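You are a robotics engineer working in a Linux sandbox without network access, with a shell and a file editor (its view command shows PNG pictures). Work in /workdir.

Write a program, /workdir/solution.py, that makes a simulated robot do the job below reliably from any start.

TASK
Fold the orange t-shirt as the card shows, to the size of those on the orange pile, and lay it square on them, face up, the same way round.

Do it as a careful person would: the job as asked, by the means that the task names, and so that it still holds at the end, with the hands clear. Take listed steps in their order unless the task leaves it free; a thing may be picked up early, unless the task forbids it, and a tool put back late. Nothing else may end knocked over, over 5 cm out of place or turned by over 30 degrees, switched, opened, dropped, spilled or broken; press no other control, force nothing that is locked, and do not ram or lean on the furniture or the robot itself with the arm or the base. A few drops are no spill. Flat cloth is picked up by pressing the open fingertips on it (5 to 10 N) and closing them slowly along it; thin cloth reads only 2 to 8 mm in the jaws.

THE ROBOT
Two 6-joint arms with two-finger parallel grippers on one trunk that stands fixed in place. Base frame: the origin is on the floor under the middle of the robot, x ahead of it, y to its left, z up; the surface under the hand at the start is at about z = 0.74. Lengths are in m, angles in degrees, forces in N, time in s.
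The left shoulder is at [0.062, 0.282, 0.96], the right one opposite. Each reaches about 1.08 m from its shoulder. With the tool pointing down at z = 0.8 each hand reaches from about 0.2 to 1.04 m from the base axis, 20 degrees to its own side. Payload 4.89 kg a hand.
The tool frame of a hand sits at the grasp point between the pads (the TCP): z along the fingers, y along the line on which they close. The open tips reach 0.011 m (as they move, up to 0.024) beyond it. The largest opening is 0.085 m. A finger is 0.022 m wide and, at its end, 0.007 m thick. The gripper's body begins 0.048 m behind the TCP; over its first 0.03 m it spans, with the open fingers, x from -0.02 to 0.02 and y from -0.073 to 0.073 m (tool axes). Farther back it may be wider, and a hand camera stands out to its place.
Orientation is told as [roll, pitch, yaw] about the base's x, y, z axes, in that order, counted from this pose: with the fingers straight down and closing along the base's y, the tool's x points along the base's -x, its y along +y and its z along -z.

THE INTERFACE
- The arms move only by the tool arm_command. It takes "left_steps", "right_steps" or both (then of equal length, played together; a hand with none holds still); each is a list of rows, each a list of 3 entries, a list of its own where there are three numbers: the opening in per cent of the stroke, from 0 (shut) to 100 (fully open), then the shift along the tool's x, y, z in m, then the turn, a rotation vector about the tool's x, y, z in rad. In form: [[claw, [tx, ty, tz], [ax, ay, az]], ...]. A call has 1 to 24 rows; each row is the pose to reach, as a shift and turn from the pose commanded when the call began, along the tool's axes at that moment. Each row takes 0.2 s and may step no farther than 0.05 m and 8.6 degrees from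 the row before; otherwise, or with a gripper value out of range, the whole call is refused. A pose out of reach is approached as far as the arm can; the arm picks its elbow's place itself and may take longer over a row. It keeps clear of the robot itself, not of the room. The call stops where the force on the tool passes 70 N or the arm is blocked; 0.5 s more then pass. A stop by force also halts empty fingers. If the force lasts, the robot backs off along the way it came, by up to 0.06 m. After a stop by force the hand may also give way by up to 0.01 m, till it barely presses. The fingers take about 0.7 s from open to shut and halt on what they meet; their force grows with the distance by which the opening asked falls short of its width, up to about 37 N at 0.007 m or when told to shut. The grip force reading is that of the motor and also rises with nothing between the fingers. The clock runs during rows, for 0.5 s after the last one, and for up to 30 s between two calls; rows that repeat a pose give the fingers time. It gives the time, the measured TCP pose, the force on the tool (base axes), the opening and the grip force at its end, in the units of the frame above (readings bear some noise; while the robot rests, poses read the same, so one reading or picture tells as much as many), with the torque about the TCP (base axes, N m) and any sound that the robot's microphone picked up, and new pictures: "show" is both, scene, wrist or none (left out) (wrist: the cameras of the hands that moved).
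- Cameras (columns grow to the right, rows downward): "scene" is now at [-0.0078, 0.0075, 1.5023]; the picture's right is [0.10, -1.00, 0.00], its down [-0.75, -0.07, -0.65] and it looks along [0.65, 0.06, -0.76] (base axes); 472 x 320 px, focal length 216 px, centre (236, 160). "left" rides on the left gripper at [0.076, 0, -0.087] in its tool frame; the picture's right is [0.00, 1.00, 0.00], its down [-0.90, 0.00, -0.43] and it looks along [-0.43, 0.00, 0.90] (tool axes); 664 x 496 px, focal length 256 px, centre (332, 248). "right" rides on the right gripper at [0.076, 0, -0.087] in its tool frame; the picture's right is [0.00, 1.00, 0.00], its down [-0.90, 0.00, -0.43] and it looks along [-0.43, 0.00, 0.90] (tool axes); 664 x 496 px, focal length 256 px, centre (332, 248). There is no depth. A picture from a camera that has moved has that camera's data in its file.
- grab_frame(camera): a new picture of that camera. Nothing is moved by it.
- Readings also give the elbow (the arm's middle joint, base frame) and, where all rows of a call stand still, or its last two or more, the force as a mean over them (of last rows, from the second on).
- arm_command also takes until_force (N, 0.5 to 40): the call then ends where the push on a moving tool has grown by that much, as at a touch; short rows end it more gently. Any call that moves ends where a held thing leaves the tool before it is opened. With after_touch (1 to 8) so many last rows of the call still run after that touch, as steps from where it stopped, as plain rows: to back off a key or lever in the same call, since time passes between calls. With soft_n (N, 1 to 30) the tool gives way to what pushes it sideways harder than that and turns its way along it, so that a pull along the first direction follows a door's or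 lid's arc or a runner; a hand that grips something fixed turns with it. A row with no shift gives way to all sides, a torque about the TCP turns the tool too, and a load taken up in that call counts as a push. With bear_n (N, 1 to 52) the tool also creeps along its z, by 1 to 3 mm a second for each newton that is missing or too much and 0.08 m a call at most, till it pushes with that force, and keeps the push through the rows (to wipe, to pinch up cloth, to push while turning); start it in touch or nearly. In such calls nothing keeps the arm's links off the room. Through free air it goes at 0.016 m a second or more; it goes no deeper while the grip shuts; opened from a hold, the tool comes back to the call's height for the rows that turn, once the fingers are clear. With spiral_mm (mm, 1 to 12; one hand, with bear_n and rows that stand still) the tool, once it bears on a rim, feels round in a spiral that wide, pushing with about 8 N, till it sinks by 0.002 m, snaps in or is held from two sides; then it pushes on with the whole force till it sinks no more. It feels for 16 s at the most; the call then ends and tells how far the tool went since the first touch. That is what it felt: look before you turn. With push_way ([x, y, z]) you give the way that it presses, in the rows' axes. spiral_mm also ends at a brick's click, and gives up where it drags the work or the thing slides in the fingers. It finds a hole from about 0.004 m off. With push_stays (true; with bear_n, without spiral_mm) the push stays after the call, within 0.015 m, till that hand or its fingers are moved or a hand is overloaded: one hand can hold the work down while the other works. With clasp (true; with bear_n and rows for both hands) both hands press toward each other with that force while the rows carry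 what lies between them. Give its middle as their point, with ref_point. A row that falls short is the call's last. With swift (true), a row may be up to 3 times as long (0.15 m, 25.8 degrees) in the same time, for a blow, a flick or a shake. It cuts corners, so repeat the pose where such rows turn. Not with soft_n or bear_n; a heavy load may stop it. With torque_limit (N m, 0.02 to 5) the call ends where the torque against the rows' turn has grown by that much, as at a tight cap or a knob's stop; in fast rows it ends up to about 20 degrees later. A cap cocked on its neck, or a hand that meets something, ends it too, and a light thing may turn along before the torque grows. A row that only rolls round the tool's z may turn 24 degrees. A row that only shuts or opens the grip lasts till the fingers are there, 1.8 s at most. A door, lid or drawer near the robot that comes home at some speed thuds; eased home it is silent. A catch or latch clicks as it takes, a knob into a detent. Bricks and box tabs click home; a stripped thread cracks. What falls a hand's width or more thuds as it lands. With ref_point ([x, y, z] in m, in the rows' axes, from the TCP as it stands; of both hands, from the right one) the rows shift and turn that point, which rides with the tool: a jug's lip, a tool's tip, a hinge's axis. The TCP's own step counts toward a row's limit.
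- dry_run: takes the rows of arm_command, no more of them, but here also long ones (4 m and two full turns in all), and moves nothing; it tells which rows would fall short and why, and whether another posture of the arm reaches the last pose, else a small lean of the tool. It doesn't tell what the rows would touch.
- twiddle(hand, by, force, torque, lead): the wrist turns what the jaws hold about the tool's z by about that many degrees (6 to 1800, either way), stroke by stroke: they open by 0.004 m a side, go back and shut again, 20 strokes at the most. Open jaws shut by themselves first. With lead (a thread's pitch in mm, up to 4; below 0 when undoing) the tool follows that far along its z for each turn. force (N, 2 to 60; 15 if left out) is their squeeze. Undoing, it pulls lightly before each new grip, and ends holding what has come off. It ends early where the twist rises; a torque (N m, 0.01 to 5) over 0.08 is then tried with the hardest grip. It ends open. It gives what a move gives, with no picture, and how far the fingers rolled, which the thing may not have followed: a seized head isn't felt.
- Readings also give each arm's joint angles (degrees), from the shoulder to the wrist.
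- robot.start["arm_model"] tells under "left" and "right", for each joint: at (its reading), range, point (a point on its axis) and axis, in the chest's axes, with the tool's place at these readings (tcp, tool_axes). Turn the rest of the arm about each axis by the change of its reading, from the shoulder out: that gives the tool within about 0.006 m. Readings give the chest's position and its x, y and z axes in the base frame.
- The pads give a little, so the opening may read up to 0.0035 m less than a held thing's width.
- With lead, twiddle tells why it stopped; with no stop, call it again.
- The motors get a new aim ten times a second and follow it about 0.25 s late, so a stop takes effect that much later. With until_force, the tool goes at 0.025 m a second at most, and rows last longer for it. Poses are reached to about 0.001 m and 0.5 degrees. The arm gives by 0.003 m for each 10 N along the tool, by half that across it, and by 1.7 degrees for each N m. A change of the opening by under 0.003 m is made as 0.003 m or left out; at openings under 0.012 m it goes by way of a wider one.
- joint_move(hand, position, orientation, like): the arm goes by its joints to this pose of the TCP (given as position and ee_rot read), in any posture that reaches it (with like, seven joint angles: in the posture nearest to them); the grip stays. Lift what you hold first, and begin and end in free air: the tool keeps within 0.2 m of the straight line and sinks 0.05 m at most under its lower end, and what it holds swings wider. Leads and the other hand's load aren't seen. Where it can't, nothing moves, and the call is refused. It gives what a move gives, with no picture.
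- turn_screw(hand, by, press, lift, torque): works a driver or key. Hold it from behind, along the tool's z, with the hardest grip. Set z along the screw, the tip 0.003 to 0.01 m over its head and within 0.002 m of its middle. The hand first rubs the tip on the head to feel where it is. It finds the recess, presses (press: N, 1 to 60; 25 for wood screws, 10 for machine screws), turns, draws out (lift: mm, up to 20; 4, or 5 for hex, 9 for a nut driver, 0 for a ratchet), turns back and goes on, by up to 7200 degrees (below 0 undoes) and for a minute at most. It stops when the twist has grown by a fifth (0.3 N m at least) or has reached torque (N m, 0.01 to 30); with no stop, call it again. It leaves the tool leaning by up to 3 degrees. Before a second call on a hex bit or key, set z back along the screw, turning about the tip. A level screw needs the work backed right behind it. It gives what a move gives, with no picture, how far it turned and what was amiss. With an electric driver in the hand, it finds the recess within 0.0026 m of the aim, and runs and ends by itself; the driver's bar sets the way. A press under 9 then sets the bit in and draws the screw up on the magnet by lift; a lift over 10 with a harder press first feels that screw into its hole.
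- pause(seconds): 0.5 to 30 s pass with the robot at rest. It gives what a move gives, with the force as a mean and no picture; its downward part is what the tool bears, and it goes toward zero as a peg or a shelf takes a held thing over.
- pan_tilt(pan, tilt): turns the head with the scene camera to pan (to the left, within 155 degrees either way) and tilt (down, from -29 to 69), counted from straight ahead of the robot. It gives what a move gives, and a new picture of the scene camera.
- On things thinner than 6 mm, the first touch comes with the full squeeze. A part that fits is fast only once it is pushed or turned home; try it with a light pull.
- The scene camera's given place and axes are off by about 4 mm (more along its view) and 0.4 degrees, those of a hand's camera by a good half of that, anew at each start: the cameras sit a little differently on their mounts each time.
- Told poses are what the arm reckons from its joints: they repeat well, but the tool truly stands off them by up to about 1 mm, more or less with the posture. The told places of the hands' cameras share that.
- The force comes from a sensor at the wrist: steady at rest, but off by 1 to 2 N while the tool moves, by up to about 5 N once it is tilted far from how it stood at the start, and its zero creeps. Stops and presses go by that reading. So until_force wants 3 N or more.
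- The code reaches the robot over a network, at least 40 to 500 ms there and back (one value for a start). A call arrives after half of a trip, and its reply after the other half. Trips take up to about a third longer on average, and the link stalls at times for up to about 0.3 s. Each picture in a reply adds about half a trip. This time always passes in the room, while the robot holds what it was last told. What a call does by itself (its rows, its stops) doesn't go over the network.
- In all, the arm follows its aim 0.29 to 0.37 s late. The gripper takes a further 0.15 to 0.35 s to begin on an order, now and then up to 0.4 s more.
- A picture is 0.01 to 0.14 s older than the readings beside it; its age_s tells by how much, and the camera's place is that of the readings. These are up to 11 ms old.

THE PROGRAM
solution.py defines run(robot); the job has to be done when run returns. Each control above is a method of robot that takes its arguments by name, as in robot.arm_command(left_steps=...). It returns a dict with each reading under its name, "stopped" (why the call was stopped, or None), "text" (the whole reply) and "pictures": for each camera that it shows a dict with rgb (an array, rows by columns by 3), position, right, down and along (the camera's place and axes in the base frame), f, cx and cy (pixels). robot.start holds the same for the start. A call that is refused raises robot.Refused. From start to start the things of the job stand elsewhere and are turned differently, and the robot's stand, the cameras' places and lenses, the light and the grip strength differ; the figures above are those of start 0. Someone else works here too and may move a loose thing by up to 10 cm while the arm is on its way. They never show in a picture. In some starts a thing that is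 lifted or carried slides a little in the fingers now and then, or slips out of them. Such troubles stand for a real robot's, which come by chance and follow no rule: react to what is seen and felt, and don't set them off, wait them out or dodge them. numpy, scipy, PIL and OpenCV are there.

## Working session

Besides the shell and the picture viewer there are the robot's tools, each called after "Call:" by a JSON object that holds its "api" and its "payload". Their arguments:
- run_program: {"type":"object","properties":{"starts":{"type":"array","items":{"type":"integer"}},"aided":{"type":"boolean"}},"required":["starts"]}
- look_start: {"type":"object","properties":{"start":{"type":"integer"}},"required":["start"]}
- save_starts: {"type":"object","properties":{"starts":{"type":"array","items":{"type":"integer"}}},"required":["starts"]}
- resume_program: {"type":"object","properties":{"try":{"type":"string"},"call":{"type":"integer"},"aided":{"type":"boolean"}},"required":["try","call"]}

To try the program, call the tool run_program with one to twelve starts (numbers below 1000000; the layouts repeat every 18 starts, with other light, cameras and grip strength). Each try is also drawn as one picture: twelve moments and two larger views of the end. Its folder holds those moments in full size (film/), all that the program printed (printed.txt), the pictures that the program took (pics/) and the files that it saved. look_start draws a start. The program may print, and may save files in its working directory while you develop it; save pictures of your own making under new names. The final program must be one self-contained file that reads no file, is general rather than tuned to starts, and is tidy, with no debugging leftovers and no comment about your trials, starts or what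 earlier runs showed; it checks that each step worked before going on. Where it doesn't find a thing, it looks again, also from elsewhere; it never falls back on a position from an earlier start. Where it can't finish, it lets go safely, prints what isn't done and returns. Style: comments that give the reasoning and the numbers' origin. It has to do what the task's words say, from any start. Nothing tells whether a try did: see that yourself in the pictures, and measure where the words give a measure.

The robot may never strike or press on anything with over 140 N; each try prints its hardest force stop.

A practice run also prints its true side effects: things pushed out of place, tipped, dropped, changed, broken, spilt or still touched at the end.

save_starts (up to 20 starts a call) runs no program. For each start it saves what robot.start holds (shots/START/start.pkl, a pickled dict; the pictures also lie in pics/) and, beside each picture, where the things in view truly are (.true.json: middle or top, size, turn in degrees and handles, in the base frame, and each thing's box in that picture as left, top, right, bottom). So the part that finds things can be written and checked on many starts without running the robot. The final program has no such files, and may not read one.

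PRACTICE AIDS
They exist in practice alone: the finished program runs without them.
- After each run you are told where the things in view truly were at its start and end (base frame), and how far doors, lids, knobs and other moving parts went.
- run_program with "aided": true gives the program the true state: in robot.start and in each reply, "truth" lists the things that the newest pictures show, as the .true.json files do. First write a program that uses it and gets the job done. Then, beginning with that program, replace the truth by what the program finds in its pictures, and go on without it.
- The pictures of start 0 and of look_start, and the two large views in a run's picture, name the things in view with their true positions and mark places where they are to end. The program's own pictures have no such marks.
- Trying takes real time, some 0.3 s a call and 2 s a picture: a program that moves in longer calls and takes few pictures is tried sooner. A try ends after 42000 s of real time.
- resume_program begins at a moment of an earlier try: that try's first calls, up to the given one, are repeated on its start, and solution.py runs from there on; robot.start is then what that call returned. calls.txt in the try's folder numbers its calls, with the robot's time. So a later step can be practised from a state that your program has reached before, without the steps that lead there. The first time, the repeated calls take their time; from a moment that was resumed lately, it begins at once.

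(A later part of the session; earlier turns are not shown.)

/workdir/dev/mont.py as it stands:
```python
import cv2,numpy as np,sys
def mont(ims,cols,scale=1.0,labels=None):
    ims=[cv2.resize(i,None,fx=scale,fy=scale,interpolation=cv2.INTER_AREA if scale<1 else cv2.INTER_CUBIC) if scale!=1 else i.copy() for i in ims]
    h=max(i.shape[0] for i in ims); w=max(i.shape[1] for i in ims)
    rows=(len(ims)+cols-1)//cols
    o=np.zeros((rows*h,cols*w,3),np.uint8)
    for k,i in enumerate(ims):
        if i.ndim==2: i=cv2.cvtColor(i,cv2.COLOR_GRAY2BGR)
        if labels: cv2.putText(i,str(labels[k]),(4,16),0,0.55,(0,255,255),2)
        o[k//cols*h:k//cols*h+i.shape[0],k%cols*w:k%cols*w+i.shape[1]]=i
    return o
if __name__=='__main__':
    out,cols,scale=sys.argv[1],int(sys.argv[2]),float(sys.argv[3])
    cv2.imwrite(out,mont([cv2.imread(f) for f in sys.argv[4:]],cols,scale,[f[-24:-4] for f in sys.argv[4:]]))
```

```bash
cd /workdir; cat > dev/base.py <<'E'
import numpy as np, cv2, pickle
from scipy.spatial.transform import Rotation as Rot, Slerp
DOWN = np.diag([-1.0, 1.0, -1.0])
def rot(roll=0, pitch=0, yaw=0):
    return Rot.from_euler('xyz', [roll, pitch, yaw], degrees=True).as_matrix() @ DOWN
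class Arms:
    def __init__(s, robot):
        s.robot = robot; s.last = robot.start
        s.claw = {h: float(np.clip(robot.start[h+'_grip_width']/0.0853*100,0,100)) for h in ('left','right')}
        for h in s.claw:
            if s.claw[h]<12: s.claw[h]=0
        s.n=0
    def pose(s, h):
        return np.array(s.last[h+'_position']), rot(*s.last[h+'_ee_rot'])
    def play(s, paths, **kw):
        """paths: hand -> list of (pos, R, claw)"""
        n = len(next(iter(paths.values())))
        for a in range(0, n, 24):
            args = {}
            for h, path in paths.items():
                p0, R0 = s.pose(h)
                args[h+'_steps'] = [[float(c), (R0.T@(p-p0)).tolist(), Rot.from_matrix(R0.T@R).as_rotvec().tolist()] for p,R,c in path[a:a+24]]
                s.claw[h] = path[a:a+24][-1][2]
            s.last = s.robot.arm_command(**args, **kw)
            if s.last['stopped']:
                print('STOPPED', s.last['stopped']); break
        return s.last
    def move(s, step=0.04, turn=7.5, hold=0, **kw):
        goals = {h: kw.pop(h) for h in ('left','right') if h in kw}
        goals = {h: (g if isinstance(g, list) else [g]) for h,g in goals.items()}
        cur = {h: (*s.pose(h), s.claw[h]) for h in goals}
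        paths = {h: [] for h in goals}
        for k in range(len(next(iter(goals.values())))):
            seg = {}; n = 1
            for h in goals:
                g = list(goals[h][k]) + [None]*3
                p = cur[h][0] if g[0] is None else np.array(g[0], float)
                R = cur[h][1] if g[1] is None else g[1]
                c = cur[h][2] if g[2] is None else g[2]
                w = Rot.from_matrix(cur[h][1].T@R).as_rotvec()
                n = max(n, int(np.ceil(np.linalg.norm(p-cur[h][0])/step)), int(np.ceil(np.degrees(np.linalg.norm(w))/turn)))
                seg[h] = (p, R, c, w)
            for h,(p,R,c,w) in seg.items():
                for i in range(1, n+1):
                    paths[h].append((cur[h][0]+(p-cur[h][0])*i/n, cur[h][1]@Rot.from_rotvec(w*i/n).as_matrix(), cur[h][2]+(c-cur[h][2])*i/n))
                cur[h] = (p,R,c)
        for h in paths: paths[h] += [paths[h][-1]]*hold
        return s.play(paths, **kw)
    def grab(s, cam, name=None):
        r = s.robot.grab_frame(camera=cam)
        pic = r['pictures'][cam]
        s.n+=1
        pickle.dump((pic, r.get('truth')), open(f'g{s.n:02d}_{name or cam}.pkl','wb'))
        return pic
def brief(r, h):
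    print(h, 't', r['time'], r[h+'_position'], r[h+'_ee_rot'], 'F', r[h+'_wrist_force'], 'w', r[h+'_grip_width'], r[h+'_finger_force'], r['stopped'])
E
cat > dev/p1.py <<'E'
def run(robot):
    A = Arms(robot)
    print([k for k in dir(robot) if not k.startswith('_')])
    r=A.move(right=((0.72,-0.339,0.93), rot(0,-35,0)), left=((0.66,0.10,1.08), rot(0,25,0)))
    print(r['text'])
    A.grab('right','card'); A.grab('left','shirt')
    r=A.move(right=((0.66,-0.32,0.95), rot(0,25,0)), left=((0.70,0.08,0.95), rot(0,25,0)))
    print(r['text'])
    A.grab('right','pile'); A.grab('left','shirt')
    r=A.move(right=((0.40,-0.5,1.0), rot(0,0,0)), left=((0.40,0.5,1.0), rot(0,0,0)))
    print(r['text'])
    r=robot.pan_tilt(pan=0,tilt=50)
    print(r.keys(), r.get('truth'))
E
cat dev/base.py dev/p1.py > solution.py
```

```text
(no output)
```

Call:
{"api": "run_program", "payload": {"starts": [0], "aided": true}}

```text
start 0: the program ran to its end; ended at 10 s after 8 calls; force stops 0; side effects: none; picture: runs/003_start0/film.png
truly, at the start (base frame, m): orange t-shirt middle [0.636, 0.08, 0.751], its own corners (two of the hem, then the upper outer ends) [[0.534, 0.212, 0.742], [0.478, -0.074, 0.742], [0.702, -0.138, 0.741], [0.622, 0.257, 0.741]], the middle of its top edge [0.808, 0.122, 0.742], 54% lying open; folded orange t-shirt middle [0.584, -0.321, 0.771], turned -86.0 degrees; folded orange t-shirt middle [0.597, -0.325, 0.75], turned -88.0 degrees; folding card middle [0.87, -0.339, 0.842], turned -100.0 degrees; lantern stem middle [0.53, 0.616, 0.808], turned -90.0 degrees; teal lantern rib middle [0.732, 0.598, 0.81], turned -180.0 degrees
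truly, at the end (base frame, m): orange t-shirt middle [0.636, 0.08, 0.751], its own corners (two of the hem, then the upper outer ends) [[0.534, 0.212, 0.742], [0.478, -0.074, 0.742], [0.702, -0.138, 0.741], [0.622, 0.257, 0.741]], the middle of its top edge [0.808, 0.122, 0.742], 54% lying open; lantern stem middle [0.53, 0.616, 0.808], turned -90.0 degrees; stem holder middle [0.53, 0.674, 0.748], turned -90.0 degrees; folded orange t-shirt middle [0.584, -0.321, 0.771], turned -86.0 degrees; folded orange t-shirt middle [0.597, -0.325, 0.75], turned -88.0 degrees; teal lantern rib middle [0.732, 0.598, 0.81], turned -180.0 degrees; teal lantern rib middle [0.732, 0.636, 0.81], turned -180.0 degrees; teal lantern rib middle [0.732, 0.674, 0.81], turned -180.0 degrees; teal lantern rib middle [0.732, 0.712, 0.81], turned -180.0 degrees
tion: [0.4003, -0.4999, 1.0017]
right_ee_rot: [0.1, 0.1, 0.0]
right_wrist_force: [0.5, 0.1, -0.1]
right_ft_torque: [-0.03, 0.08, 0.01]
right_grip_width: 0.0853
right_finger_force: 0.1
right_joint angles: [-35.7, -20.9, 0.0, 127.7, 106.6, 90.0, -35.7]
right_elbow: [-0.0591, -0.3261, 1.3571]
left joints allow a turn about the tool's z of: [140.0, -210.0]
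right joints allow a turn about the tool's z of: [210.0, -140.0]
chest position: [-0.0001, 0.0, 0.9602]
chest axes: [[1.0, 0.0, 0.0001], [0.0, 1.0, 0.0], [-0.0001, 0.0, 1.0]]
head pan, tilt: [5.5, 49.1]
dict_keys(['stopped', 'text', 'time', 'left_position', 'left_ee_rot', 'left_wrist_force', 'left_ft_torque', 'left_grip_width', 'left_finger_force', 'left_joint angles', 'left_elbow', 'right_position', 'right_ee_rot', 'right_wrist_force', 'right_ft_torque', 'right_grip_width', 'right_finger_force', 'right_joint angles', 'right_elbow', 'chest position', 'chest axes', 'head pan, tilt', 'truth', 'pictures']) [{'name': 'orange t-shirt', 'centre': [0.636, 0.08, 0.751], 'corners': [[0.609, 0.257, 0.742], [0.478, -0.074, 0.742], [0.691, -0.143, 0.742], [0.825, 0.123, 0.749]], 'top_z': 0.792, 'own_corners': [[0.534, 0.212, 0.742], [0.478, -0.074, 0.742], [0.702, -0.138, 0.741], [0.622, 0.257, 0.741]], 'lies_open': 0.54, 'neck': [0.808, 0.122, 0.742]}, {'name': 'lantern stem', 'centre': [0.53, 0.616, 0.808], 'size': [0.015, 0.015, 0.124], 'yaw': -90.0, 'tilt': 0, 'foot_top_z': [0.746, 0.87]}, {'name': 'stem holder', 'centre': [0.53, 0.674, 0.748], 'size': [0.17, 0.056, 0.017], 'yaw': -90.0, 'tilt': 0, 'foot_top_z': [0.74, 0.757]}, {'name': 'folded orange t-shirt', 'centre': [0.584, -0.321, 0.771], 'size': [0.215, 0.244, 0.021], 'yaw': -86.0, 'tilt': 0, 'foot_top_z': [0.761, 0.781]}, {'name': 'folded orange t-shirt', 'centre': [0.597, -0.325, 0.75], 'size': [0.215, 0.244, 0.021], 'yaw': -88.0, 'tilt': 0, 'foot_top_z': [0.738, 0.762]}, {'name': 'teal lantern rib', 'centre': [0.732, 0.598, 0.81], 'size': [0.042, 0.004, 0.127], 'yaw': -180.0, 'tilt': 0, 'foot_top_z': [0.746, 0.873]}, {'name': 'teal lantern rib', 'centre': [0.732, 0.636, 0.81], 'size': [0.042, 0.004, 0.127], 'yaw': -180.0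, 'tilt': 0, 'foot_top_z': [0.746, 0.873]}, {'name': 'teal lantern rib', 'centre': [0.732, 0.674, 0.81], 'size': [0.042, 0.004, 0.127], 'yaw': -180.0, 'tilt': 0, 'foot_top_z': [0.746, 0.873]}, {'name': 'teal lantern rib', 'centre': [0.732, 0.712, 0.81], 'size': [0.042, 0.004, 0.127], 'yaw': -180.0, 'tilt': 0, 'foot_top_z': [0.746, 0.873]}]
```

```bash
cd /workdir; ls -R runs/003_start0; cat runs/003_start0/calls.txt; head -c 2500 runs/003_start0/printed.txt; cd runs/003_start0/pics; python3 -c "
import cv2,glob
f=sorted(glob.glob('*right.png'));print(f)
i=cv2.imread(f[1] if len(f)>2 else f[0]); cv2.imwrite('/workdir/dev/out/a.png',cv2.resize(i[::-1,::-1],None,fx=2,fy=2,interpolation=cv2.INTER_CUBIC))"
```

```text
runs/003_start0:
calls.txt
film
film.png
g01_card.pkl
g02_shirt.pkl
g03_pile.pkl
g04_shirt.pkl
pics
printed.txt
solution.py

runs/003_start0/film:
00_0s.png
01_0s.png
02_5s.png
03_5s.png
04_5s.png
05_5s.png
06_10s.png
07_10s.png
08_10s.png
09_10s.png
10_10s.png
11_10s.png

runs/003_start0/pics:
000_left.json
000_left.png
000_right.json
000_right.png
000_scene.json
000_scene.png
002_right.json
002_right.png
003_left.json
003_left.png
005_right.json
005_right.png
006_left.json
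006_left.png
009_scene.json
009_scene.png
1 2.4 s arm_command
2 2.5 s grab_frame
3 2.5 s grab_frame
4 4.9 s arm_command
5 5.0 s grab_frame
6 5.0 s grab_frame
7 8.4 s arm_command
8 9.5 s pan_tilt
['Refused', 'start']
time: 2.4
left_position: [0.6599, 0.0995, 1.0804]
left_ee_rot: [0.0, 24.9, -0.1]
left_wrist_force: [0.3, -0.4, -0.5]
left_ft_torque: [0.05, 0.07, -0.03]
left_grip_width: 0.0853
left_finger_force: 0.1
left_joint angles: [14.6, 41.5, 0.0, 39.3, 56.6, 84.0, 13.1]
left_elbow: [0.3309, 0.3419, 1.278]
right_position: [0.7191, -0.3392, 0.9305]
right_ee_rot: [0.2, -34.9, -0.2]
right_wrist_force: [-0.8, -1.6, -1.3]
right_ft_torque: [0.21, -0.17, 0.15]
right_grip_width: 0.0853
right_finger_force: 0.0
right_joint angles: [-5.9, 21.6, 0.0, 114.6, 171.0, 86.6, -4.7]
right_elbow: [0.217, -0.4292, 1.355]
left joints allow a turn about the tool's z of: [180.0, -160.0]
right joints allow a turn about the tool's z of: [180.0, -170.0]
chest position: [-0.0001, 0.0, 0.9602]
chest axes: [[1.0, -0.0001, 0.0001], [0.0001, 1.0, 0.0], [-0.0001, 0.0, 1.0]]
head pan, tilt: [5.5, 49.1]
time: 4.9
left_position: [0.7, 0.0808, 0.9499]
left_ee_rot: [0.0, 24.9, -0.1]
left_wrist_force: [0.7, -0.2, -0.9]
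left_ft_torque: [0.01, 0.14, -0.02]
left_grip_width: 0.0853
left_finger_force: 0.1
left_joint angles: [15.1, 49.3, 0.0, 44.5, 69.7, 83.7, 13.7]
left_elbow: [0.3689, 0.3289, 1.2371]
right_position: [0.661, -0.3196, 0.9494]
right_ee_rot: [-0.1, 24.6, 0.0]
right_wrist_force: [0.5, 0.9, 0.7]
right_ft_torque: [-0.12, 0.0, 0.02]
right_grip_width: 0.0853
right_finger_force: 0.1
right_joint angles: [-2.7, 32.5, 0.0, 73.4, 81.3, 91.3, -2.4]
right_elbow: [0.288, -0.4241, 1.3179]
left joints allow a turn about the tool's z of: [180.0, -160.0]
right joints allow a turn about the tool's z of: [170.0, -170.0]
chest position: [0.0002, 0.0, 0.9602]
chest axes: [[1.0, 0.0, -0.0002], [0.0, 1.0, 0.0], [0.0002, 0.0, 1.0]]
head pan, tilt: [5.5, 49.1]
time: 8.4
left_position: [0.3979, 0.4985, 1.001]
left_ee_rot: [-0.1, -0.1, 0.2]
left_wrist_force: [0.2, -0.6, 0.4]
left_ft_torque: [0.11, 0.03, -0.01]
left_grip_width: 0.0853
left_finger_force: 0.0
left_joint angles: [-35.9, -21.5, 0.0, 128.1, 106.7, 89.9, -35.6]
left_elbow: [-0.0618, 0.323, 1.356]
right_position: [0.4003, -0.4999, 1.0017]
right_ee_rot: [0.1, 0.1, 0.0]
right_wrist_force: [0.5, 0.1, -0.1]
right_ft_torque: [-0.03, 0.08, 0.01]
right_grip_width: 0.0853
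right_finger_force: 0.1
right_joint angles: [-35.7, -20.9, 0.0, 127.7, 106.6, 90.0, -35.7]
right_elbow: [-0.0591, -0.3261, 1.3571]
left joints allow a turn about the tool's z of: [140.0, -210.0]
right joints allow a turn about the tool's z of: [210.0, -140.0]
chest position: [-0.0001['000_right.png', '002_right.png', '005_right.png']
```

View /workdir/runs/003_start0/film.png

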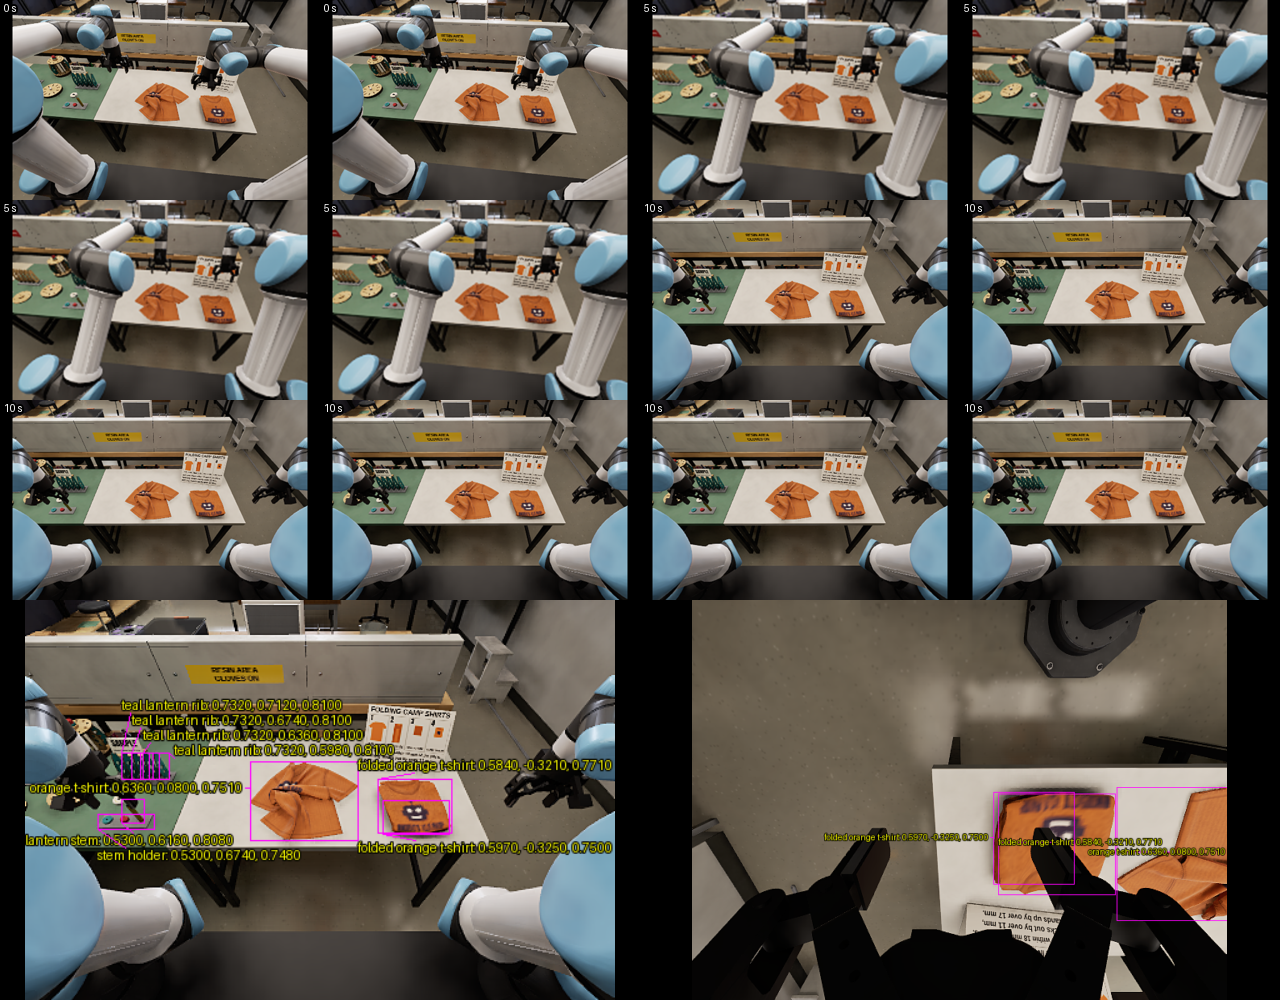

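View /workdir/dev/out/a.png

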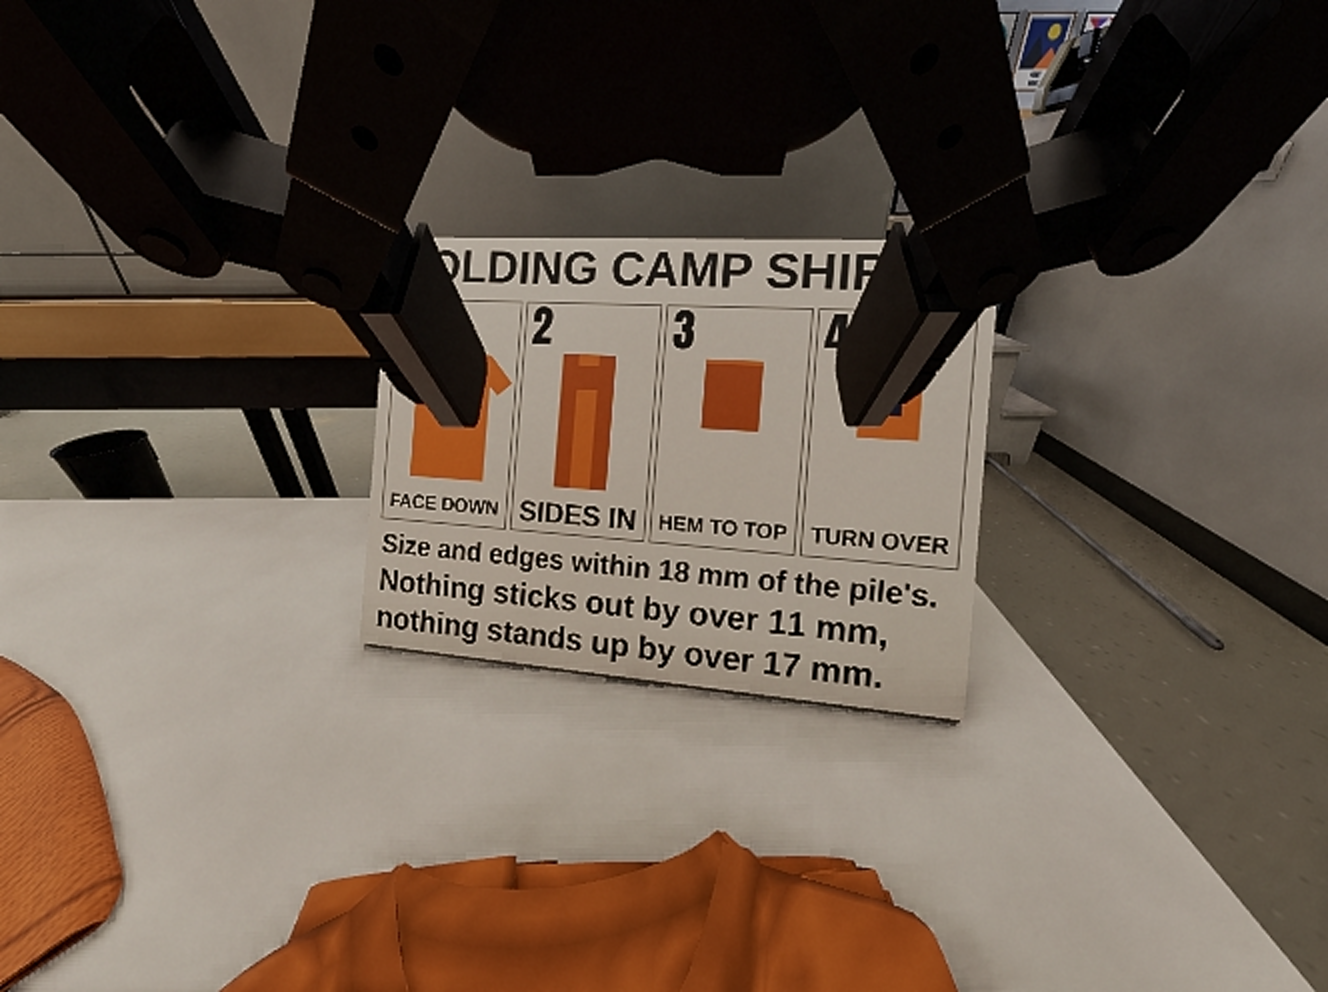

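```bash
cd /workdir/runs/003_start0/pics; python3 -c "
import cv2,numpy as np
ims=[cv2.imread(f)[::-1,::-1] for f in ['003_left.png','006_left.png','005_right.png']]
cv2.imwrite('/workdir/dev/out/a.png',cv2.resize(ims[1],None,fx=2,fy=2,interpolation=cv2.INTER_CUBIC))
cv2.imwrite('/workdir/dev/out/b.png',np.hstack([cv2.resize(i,None,fx=1.4,fy=1.4,interpolation=cv2.INTER_CUBIC) for i in (ims[0],ims[2])]))"
```

```text
(no output)
```

View /workdir/dev/out/a.png

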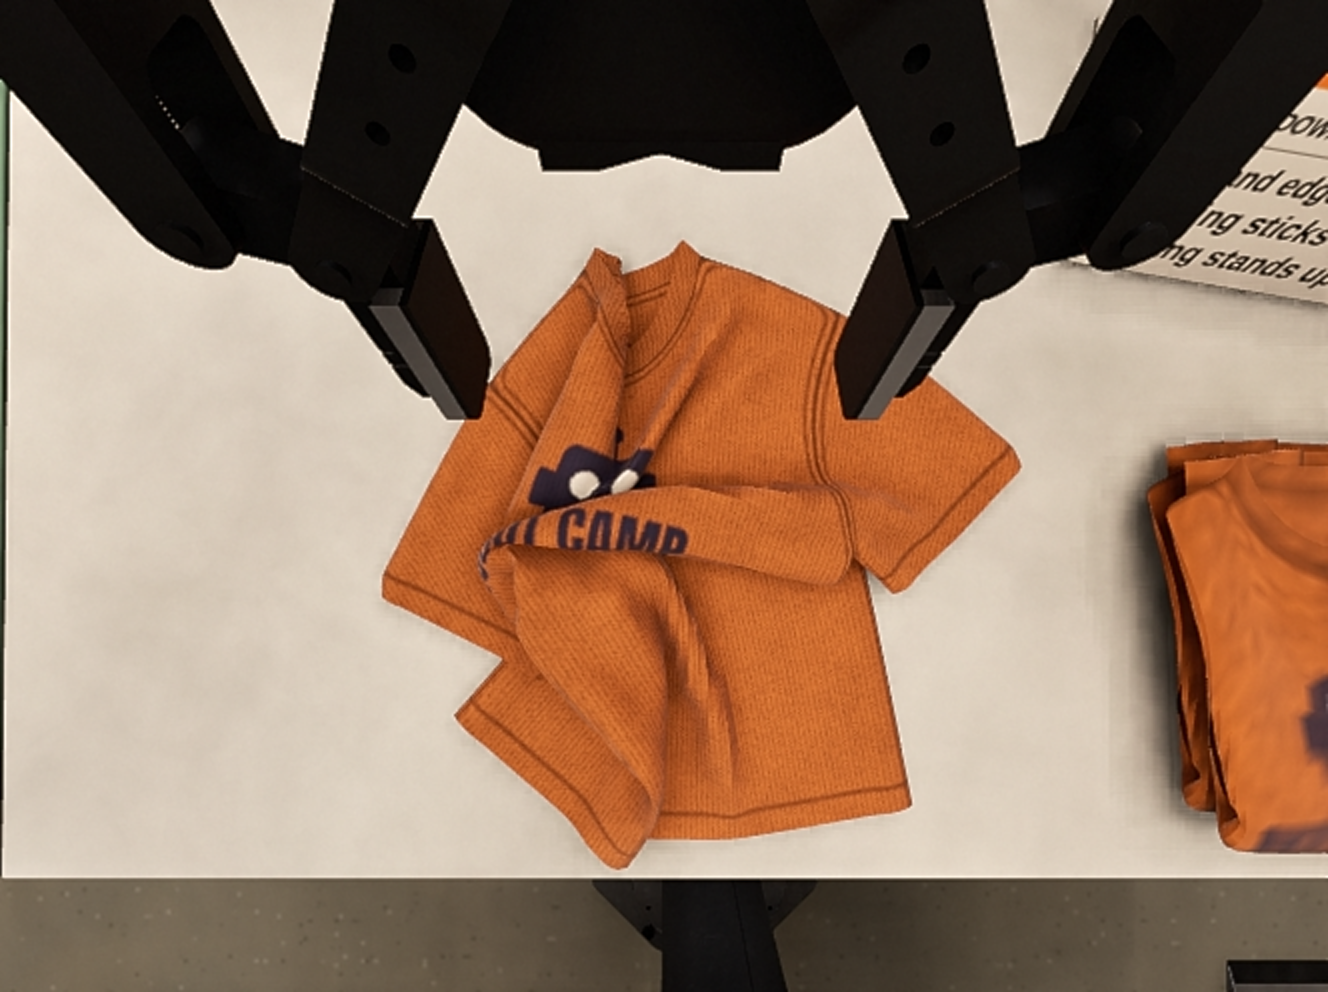

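View /workdir/dev/out/b.png

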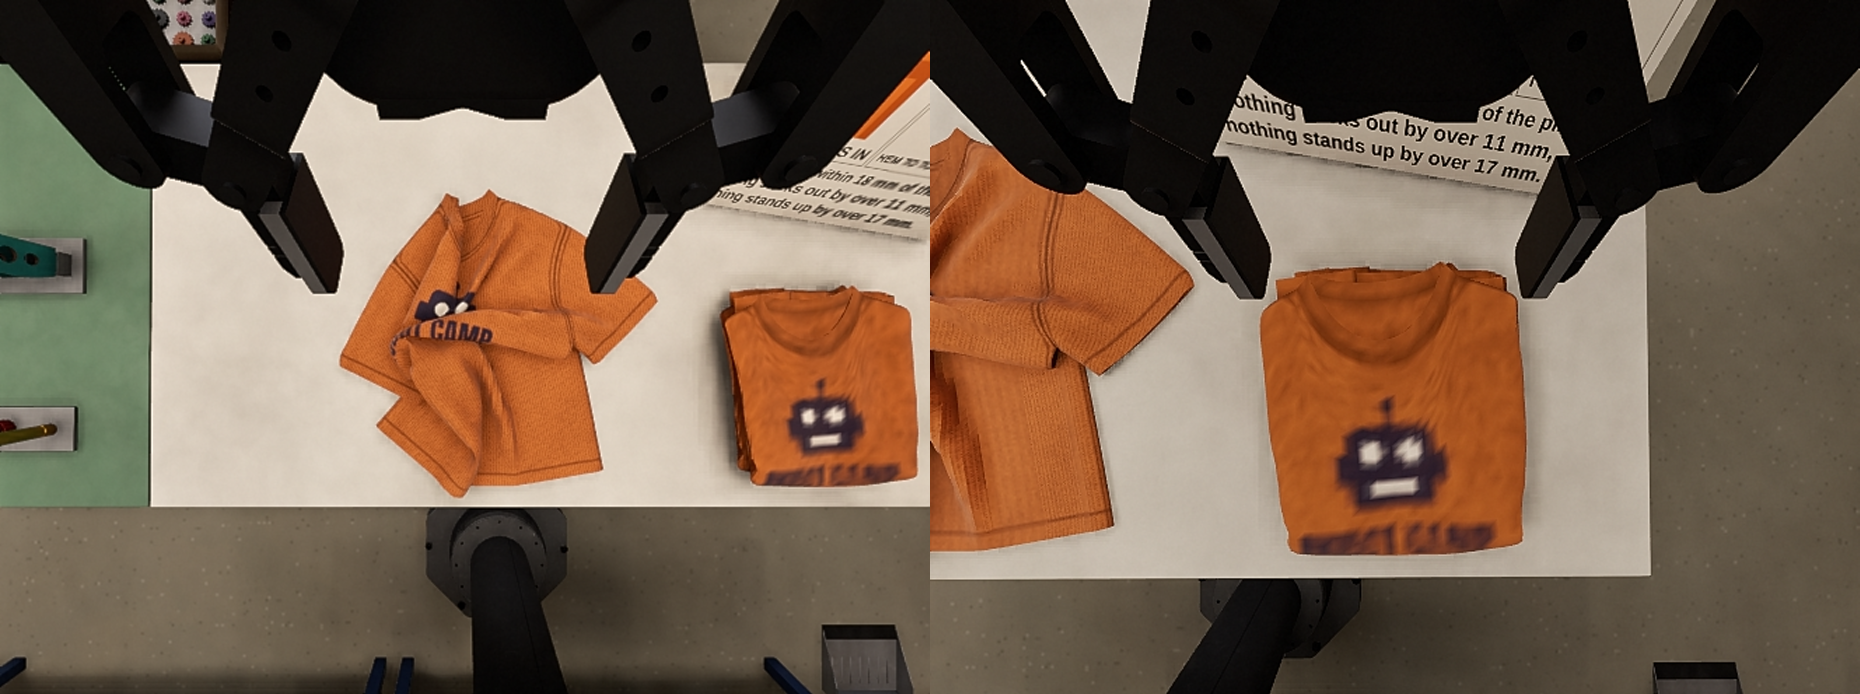

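```bash
cd /workdir; cat > dev/viz.py <<'E'
import numpy as np, cv2, pickle, json, glob, sys
def load(png):
    d=json.load(open(png[:-4]+'.json')); d={k:(np.array(v) if isinstance(v,list) else v) for k,v in d.items()}
    d['rgb']=cv2.imread(png)[:,:,::-1].copy(); return d
def project(pic,P):
    d=np.asarray(P,float)-pic['position']; z=d@pic['along']
    return pic['cx']+pic['f']*(d@pic['right'])/z-0.5, pic['cy']+pic['f']*(d@pic['down'])/z-0.5
def ortho(pic,z=0.742,x=(0.38,1.08),y=(-0.65,0.55),res=0.001,grid=True):
    X,Y=np.meshgrid(np.arange(x[1],x[0],-res),np.arange(y[1],y[0],-res),indexing='ij')
    u,v=project(pic,np.dstack([X,Y,np.full_like(X,z)]))
    o=cv2.remap(pic['rgb'],u.astype('f4'),v.astype('f4'),cv2.INTER_CUBIC)[:,:,::-1].copy()
    if grid:
        g=o.copy()
        for gx in np.arange(np.ceil(x[0]*20)/20,x[1],0.05):
            r=int(round((x[1]-gx)/res)); cv2.line(g,(0,r),(o.shape[1],r),(255,255,0),1); cv2.putText(o,'%.2f'%gx,(0,r-2),0,0.4,(255,0,0),1)
        for gy in np.arange(np.ceil(y[0]*20)/20,y[1],0.05):
            c=int(round((y[1]-gy)/res)); cv2.line(g,(c,0),(c,o.shape[0]),(255,255,0),1); cv2.putText(o,'%.2f'%gy,(c+2,o.shape[0]-4),0,0.4,(255,0,0),1)
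        o=cv2.addWeighted(o,0.75,g,0.25,0)
    return o
if __name__=='__main__':
    cv2.imwrite('/workdir/dev/out/a.png',ortho(load(sys.argv[1]),float(sys.argv[2]) if len(sys.argv)>2 else 0.742))
E
python3 dev/viz.py runs/003_start0/pics/003_left.png
```

```text
(no output)
```

View /workdir/dev/out/a.png

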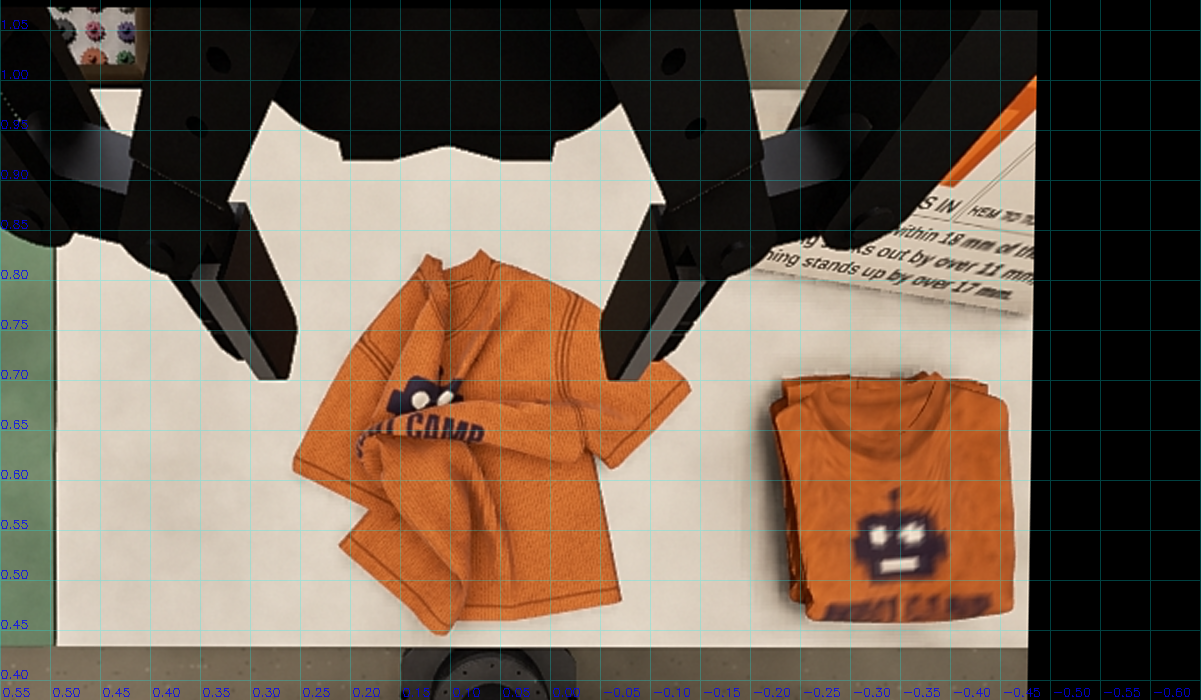

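```bash
cd /workdir; cat > dev/p2.py <<'E'
import time
def both(r):
    brief(r,'left'); brief(r,'right')
def run(robot):
    A = Arms(robot); t0=time.time()
    L=np.array([0.745,0.182]); Rr=np.array([0.778,-0.018])
    RL=rot(0,0,55); RR=rot(0,0,-25)
    r=A.move(left=((*L,0.80), RL, 40), right=((*Rr,0.80), RR, 40)); both(r); print(time.time()-t0)
    r=A.move(left=((*L,0.772), RL, 40), right=((*Rr,0.772), RR, 40)); both(r); print(time.time()-t0)
    A.grab('left'); A.grab('right')
    for h,P in (('left',L),('right',Rr)):
        r=A.move(**{h:((*P,0.752),None,40)}, step=0.003, until_force=4); brief(r,h); print(r['text'][-300:], time.time()-t0)
    p={h:A.pose(h) for h in ('left','right')}
    r=A.play({h:[(*p[h],c) for c in (40,40,40,35,30,25,20,15,10,5,0,0,0)] for h in p}, bear_n=7); both(r); print(r['text'], time.time()-t0)
    A.grab('left'); A.grab('right')
    r=A.move(left=((*L,0.85), None, 0), right=((*Rr,0.85), None, 0), step=0.02); both(r); print(time.time()-t0)
    A.grab('left'); A.grab('right'); A.grab('scene')
    r=A.move(left=((0.70,0.26,1.27), rot(0,0,0), 0), right=((0.70,-0.02,1.27), rot(0,0,0), 0), step=0.03); both(r); print(time.time()-t0)
    A.grab('left'); A.grab('right'); print(A.grab('scene') and 0, time.time()-t0)
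E
cat dev/base.py dev/p2.py > solution.py
```

```text
(no output)
```

Call:
{"api": "run_program", "payload": {"starts": [0], "aided": true}}

```text
start 0: the program ran to its end; ended at 22 s after 17 calls; force stops 0; side effects: camp tee is still touched; picture: runs/004_start0/film.png
truly, at the start (base frame, m): orange t-shirt middle [0.636, 0.08, 0.751], its own corners (two of the hem, then the upper outer ends) [[0.534, 0.212, 0.742], [0.478, -0.074, 0.742], [0.702, -0.138, 0.741], [0.622, 0.257, 0.741]], the middle of its top edge [0.808, 0.122, 0.742], 54% lying open; folded orange t-shirt middle [0.584, -0.321, 0.771], turned -86.0 degrees; folded orange t-shirt middle [0.597, -0.325, 0.75], turned -88.0 degrees; folding card middle [0.87, -0.339, 0.842], turned -100.0 degrees; lantern stem middle [0.53, 0.616, 0.808], turned -90.0 degrees; teal lantern rib middle [0.732, 0.598, 0.81], turned -180.0 degrees
truly, at the end (base frame, m): orange t-shirt middle [0.679, 0.127, 1.031], its own corners (two of the hem, then the upper outer ends) [[0.631, 0.276, 0.792], [0.629, -0.015, 0.773], [0.72, -0.033, 1.066], [0.721, 0.266, 1.09]], the middle of its top edge [0.73, 0.119, 1.195], 15% lying open
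n row 5 (left hand): the force on the tool changed by as much as was asked; the commanded pose now lies on the row's line, as far along as the tool got 19.37003779411316
STOPPED stopped in row 5 (right hand): the force on the tool changed by as much as was asked; the commanded pose now lies on the row's line, as far along as the tool got
right t 6.9 [0.7782, -0.0178, 0.766] [0.3, 0.2, -25.1] F [-0.3, -0.6, 1.9] w 0.0344 0.2 stopped in row 5 (right hand): the force on the tool changed by as much as was asked; the commanded pose now lies on the row's line, as far along as the tool got

chest position: [-0.0001, 0.0, 0.9602]
chest axes: [[1.0, 0.0, 0.0001], [0.0, 1.0, 0.0], [-0.0001, 0.0, 1.0]]
head pan, tilt: [5.5, 49.1]
stopped in row 5 (right hand): the force on the tool changed by as much as was asked; the commanded pose now lies on the row's line, as far along as the tool got 36.79184126853943
left t 16.4 [0.7459, 0.1819, 0.7666] [-0.2, 0.1, 55.1] F [0.6, -0.7, 7.4] w 0.0036 14.5 None
right t 16.4 [0.7786, -0.0176, 0.7668] [0.4, 0.2, -25.1] F [-1.6, -0.7, 7.5] w 0.0041 9.7 None
time: 16.4
left_position: [0.7459, 0.1819, 0.7666]
left_ee_rot: [-0.2, 0.1, 55.1]
left_wrist_force: [0.6, -0.7, 7.4]
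left_mean force: [-0.37, 0.23, 6.85]
left_ft_torque: [-0.15, -0.02, 0.01]
left_grip_width: 0.0036
left_finger_force: 14.5
left_joint angles: [8.4, 46.3, 0.0, 82.4, 128.8, 89.8, 63.5]
left_elbow: [0.3631, 0.368, 1.2531]
right_position: [0.7786, -0.0176, 0.7668]
right_ee_rot: [0.4, 0.2, -25.1]
right_wrist_force: [-1.6, -0.7, 7.5]
right_mean force: [-0.53, -0.85, 6.92]
right_ft_torque: [0.0, -0.05, 0.0]
right_grip_width: 0.0041
right_finger_force: 9.7
right_joint angles: [19.8, 58.2, 0.0, 58.4, 116.7, 89.6, 44.8]
right_elbow: [0.3979, -0.2911, 1.1839]
left joints allow a turn about the tool's z of: [230.0, -110.0]
right joints allow a turn about the tool's z of: [130.0, -220.0]
chest position: [-0.0003, -0.0001, 0.9602]
chest axes: [[1.0, 0.0, 0.0004], [0.0, 1.0, 0.0001], [-0.0004, -0.0001, 1.0]]
head pan, tilt: [5.5, 49.1] 189.09838581085205
left t 18.3 [0.7449, 0.1819, 0.8464] [0.0, 0.1, 55.1] F [0.0, -0.2, -0.6] w 0.0036 14.4 None
right t 18.3 [0.7772, -0.0183, 0.8461] [0.3, 0.2, -25.1] F [-0.3, 0.1, -0.5] w 0.0041 10.0 None
242.77761840820312
left t 22.1 [0.7021, 0.2544, 1.2411] [-0.2, -0.3, 3.9] F [0.2, -0.8, -0.6] w 0.0036 13.7 None
right t 22.1 [0.7095, -0.0204, 1.2139] [0.3, -0.2, -3.3] F [-0.1, 0.7, -0.4] w 0.0041 10.1 None
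350.2271659374237
0 357.82186627388
```

```bash
cd /workdir; R=$(ls -d runs/* | tail -1); cat $R/printed.txt | cut -c1-250; cat $R/calls.txt
```

```text
left t 2.6 [0.7447, 0.1818, 0.7995] [-0.1, 0.1, 55.2] F [-0.2, 0.3, -0.1] w 0.0344 0.1 None
right t 2.6 [0.7778, -0.0181, 0.7996] [-0.2, -0.1, -25.1] F [-0.5, -0.5, 0.2] w 0.0344 0.0 None
3.12065052986145
left t 3.6 [0.7451, 0.182, 0.7727] [0.1, 0.1, 55.1] F [-0.4, -0.2, 0.4] w 0.0344 0.0 None
right t 3.6 [0.7781, -0.0179, 0.7721] [0.2, 0.2, -25.1] F [-0.2, -0.2, 0.4] w 0.0344 0.1 None
6.157437324523926
STOPPED stopped in row 5 (left hand): the force on the tool changed by as much as was asked; the commanded pose now lies on the row's line, as far along as the tool got
left t 5.3 [0.7454, 0.1821, 0.7658] [0.0, 0.1, 55.1] F [-0.6, -0.6, 2.0] w 0.0349 0.1 stopped in row 5 (left hand): the force on the tool changed by as much as was asked; the commanded pose now lies on the row's line, as far along as the tool got
.0, -110.0]
chest position: [-0.0, 0.0, 0.9602]
chest axes: [[1.0, 0.0, 0.0], [0.0, 1.0, 0.0], [0.0, 0.0, 1.0]]
head pan, tilt: [5.5, 49.1]
stopped in row 5 (left hand): the force on the tool changed by as much as was asked; the commanded pose now lies on the row's line, as far along as the tool got 19.37003779411316
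STOPPED stopped in row 5 (right hand): the force on the tool changed by as much as was asked; the commanded pose now lies on the row's line, as far along as the tool got
right t 6.9 [0.7782, -0.0178, 0.766] [0.3, 0.2, -25.1] F [-0.3, -0.6, 1.9] w 0.0344 0.2 stopped in row 5 (right hand): the force on the tool changed by as much as was asked; the commanded pose now lies on the row's line, as far along as the tool got

chest position: [-0.0001, 0.0, 0.9602]
chest axes: [[1.0, 0.0, 0.0001], [0.0, 1.0, 0.0], [-0.0001, 0.0, 1.0]]
head pan, tilt: [5.5, 49.1]
stopped in row 5 (right hand): the force on the tool changed by as much as was asked; the commanded pose now lies on the row's line, as far along as the tool got 36.79184126853943
left t 16.4 [0.7459, 0.1819, 0.7666] [-0.2, 0.1, 55.1] F [0.6, -0.7, 7.4] w 0.0036 14.5 None
right t 16.4 [0.7786, -0.0176, 0.7668] [0.4, 0.2, -25.1] F [-1.6, -0.7, 7.5] w 0.0041 9.7 None
time: 16.4
left_position: [0.7459, 0.1819, 0.7666]
left_ee_rot: [-0.2, 0.1, 55.1]
left_wrist_force: [0.6, -0.7, 7.4]
left_mean force: [-0.37, 0.23, 6.85]
left_ft_torque: [-0.15, -0.02, 0.01]
left_grip_width: 0.0036
left_finger_force: 14.5
left_joint angles: [8.4, 46.3, 0.0, 82.4, 128.8, 89.8, 63.5]
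left_elbow: [0.3631, 0.368, 1.2531]
right_position: [0.7786, -0.0176, 0.7668]
right_ee_rot: [0.4, 0.2, -25.1]
right_wrist_force: [-1.6, -0.7, 7.5]
right_mean force: [-0.53, -0.85, 6.92]
right_ft_torque: [0.0, -0.05, 0.0]
right_grip_width: 0.0041
right_finger_force: 9.7
right_joint angles: [19.8, 58.2, 0.0, 58.4, 116.7, 89.6, 44.8]
right_elbow: [0.3979, -0.2911, 1.1839]
left joints allow a turn about the tool's z of: [230.0, -110.0]
right joints allow a turn about the tool's z of: [130.0, -220.0]
chest position: [-0.0003, -0.0001, 0.9602]
chest axes: [[1.0, 0.0, 0.0004], [0.0, 1.0, 0.0001], [-0.0004, -0.0001, 1.0]]
head pan, tilt: [5.5, 49.1] 189.09838581085205
left t 18.3 [0.7449, 0.1819, 0.8464] [0.0, 0.1, 55.1] F [0.0, -0.2, -0.6] w 0.0036 14.4 None
right t 18.3 [0.7772, -0.0183, 0.8461] [0.3, 0.2, -25.1] F [-0.3, 0.1, -0.5] w 0.0041 10.0 None
242.77761840820312
left t 22.1 [0.7021, 0.2544, 1.2411] [-0.2, -0.3, 3.9] F [0.2, -0.8, -0.6] w 0.0036 13.7 None
right t 22.1 [0.7095, -0.0204, 1.2139] [0.3, -0.2, -3.3] F [-0.1, 0.7, -0.4] w 0.0041 10.1 None
350.2271659374237
0 357.82186627388
1 2.6 s arm_command
2 3.6 s arm_command
3 3.6 s grab_frame
4 3.7 s grab_frame
5 5.3 s arm_command
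6 6.9 s arm_command
7 16.4 s arm_command
8 16.5 s grab_frame
9 16.6 s grab_frame
10 18.3 s arm_command
11 18.4 s grab_frame
12 18.5 s grab_frame
13 18.6 s grab_frame
14 22.1 s arm_command
15 22.2 s grab_frame
16 22.3 s grab_frame
17 22.4 s grab_frame
```

```bash
cd /workdir; R=$(ls -d runs/* | tail -1); ls $R/pics; python3 - <<'E'
import cv2,glob,sys
sys.path.insert(0,'dev')
from mont import mont
f=sorted(glob.glob('runs/004_start0/pics/*.png'))[3:]
ims=[cv2.imread(x) if 'scene' in x else cv2.imread(x)[::-1,::-1] for x in f]
ims=[cv2.resize(i,None,fx=1.4,fy=1.4) if i.shape[1]<600 else i for i in ims]
cv2.imwrite('dev/out/a.png',mont(ims,3,0.9,[x[-13:-4] for x in f]))
E
python3 -c "import mujoco; print(mujoco.__version__)"
```

```text
000_left.json
000_left.png
000_right.json
000_right.png
000_scene.json
000_scene.png
003_left.json
003_left.png
004_right.json
004_right.png
010_left.json
010_left.png
011_right.json
011_right.png
013_left.json
013_left.png
014_right.json
014_right.png
015_scene.json
015_scene.png
017_left.json
017_left.png
018_right.json
018_right.png
019_scene.json
019_scene.png
3.10.0
```

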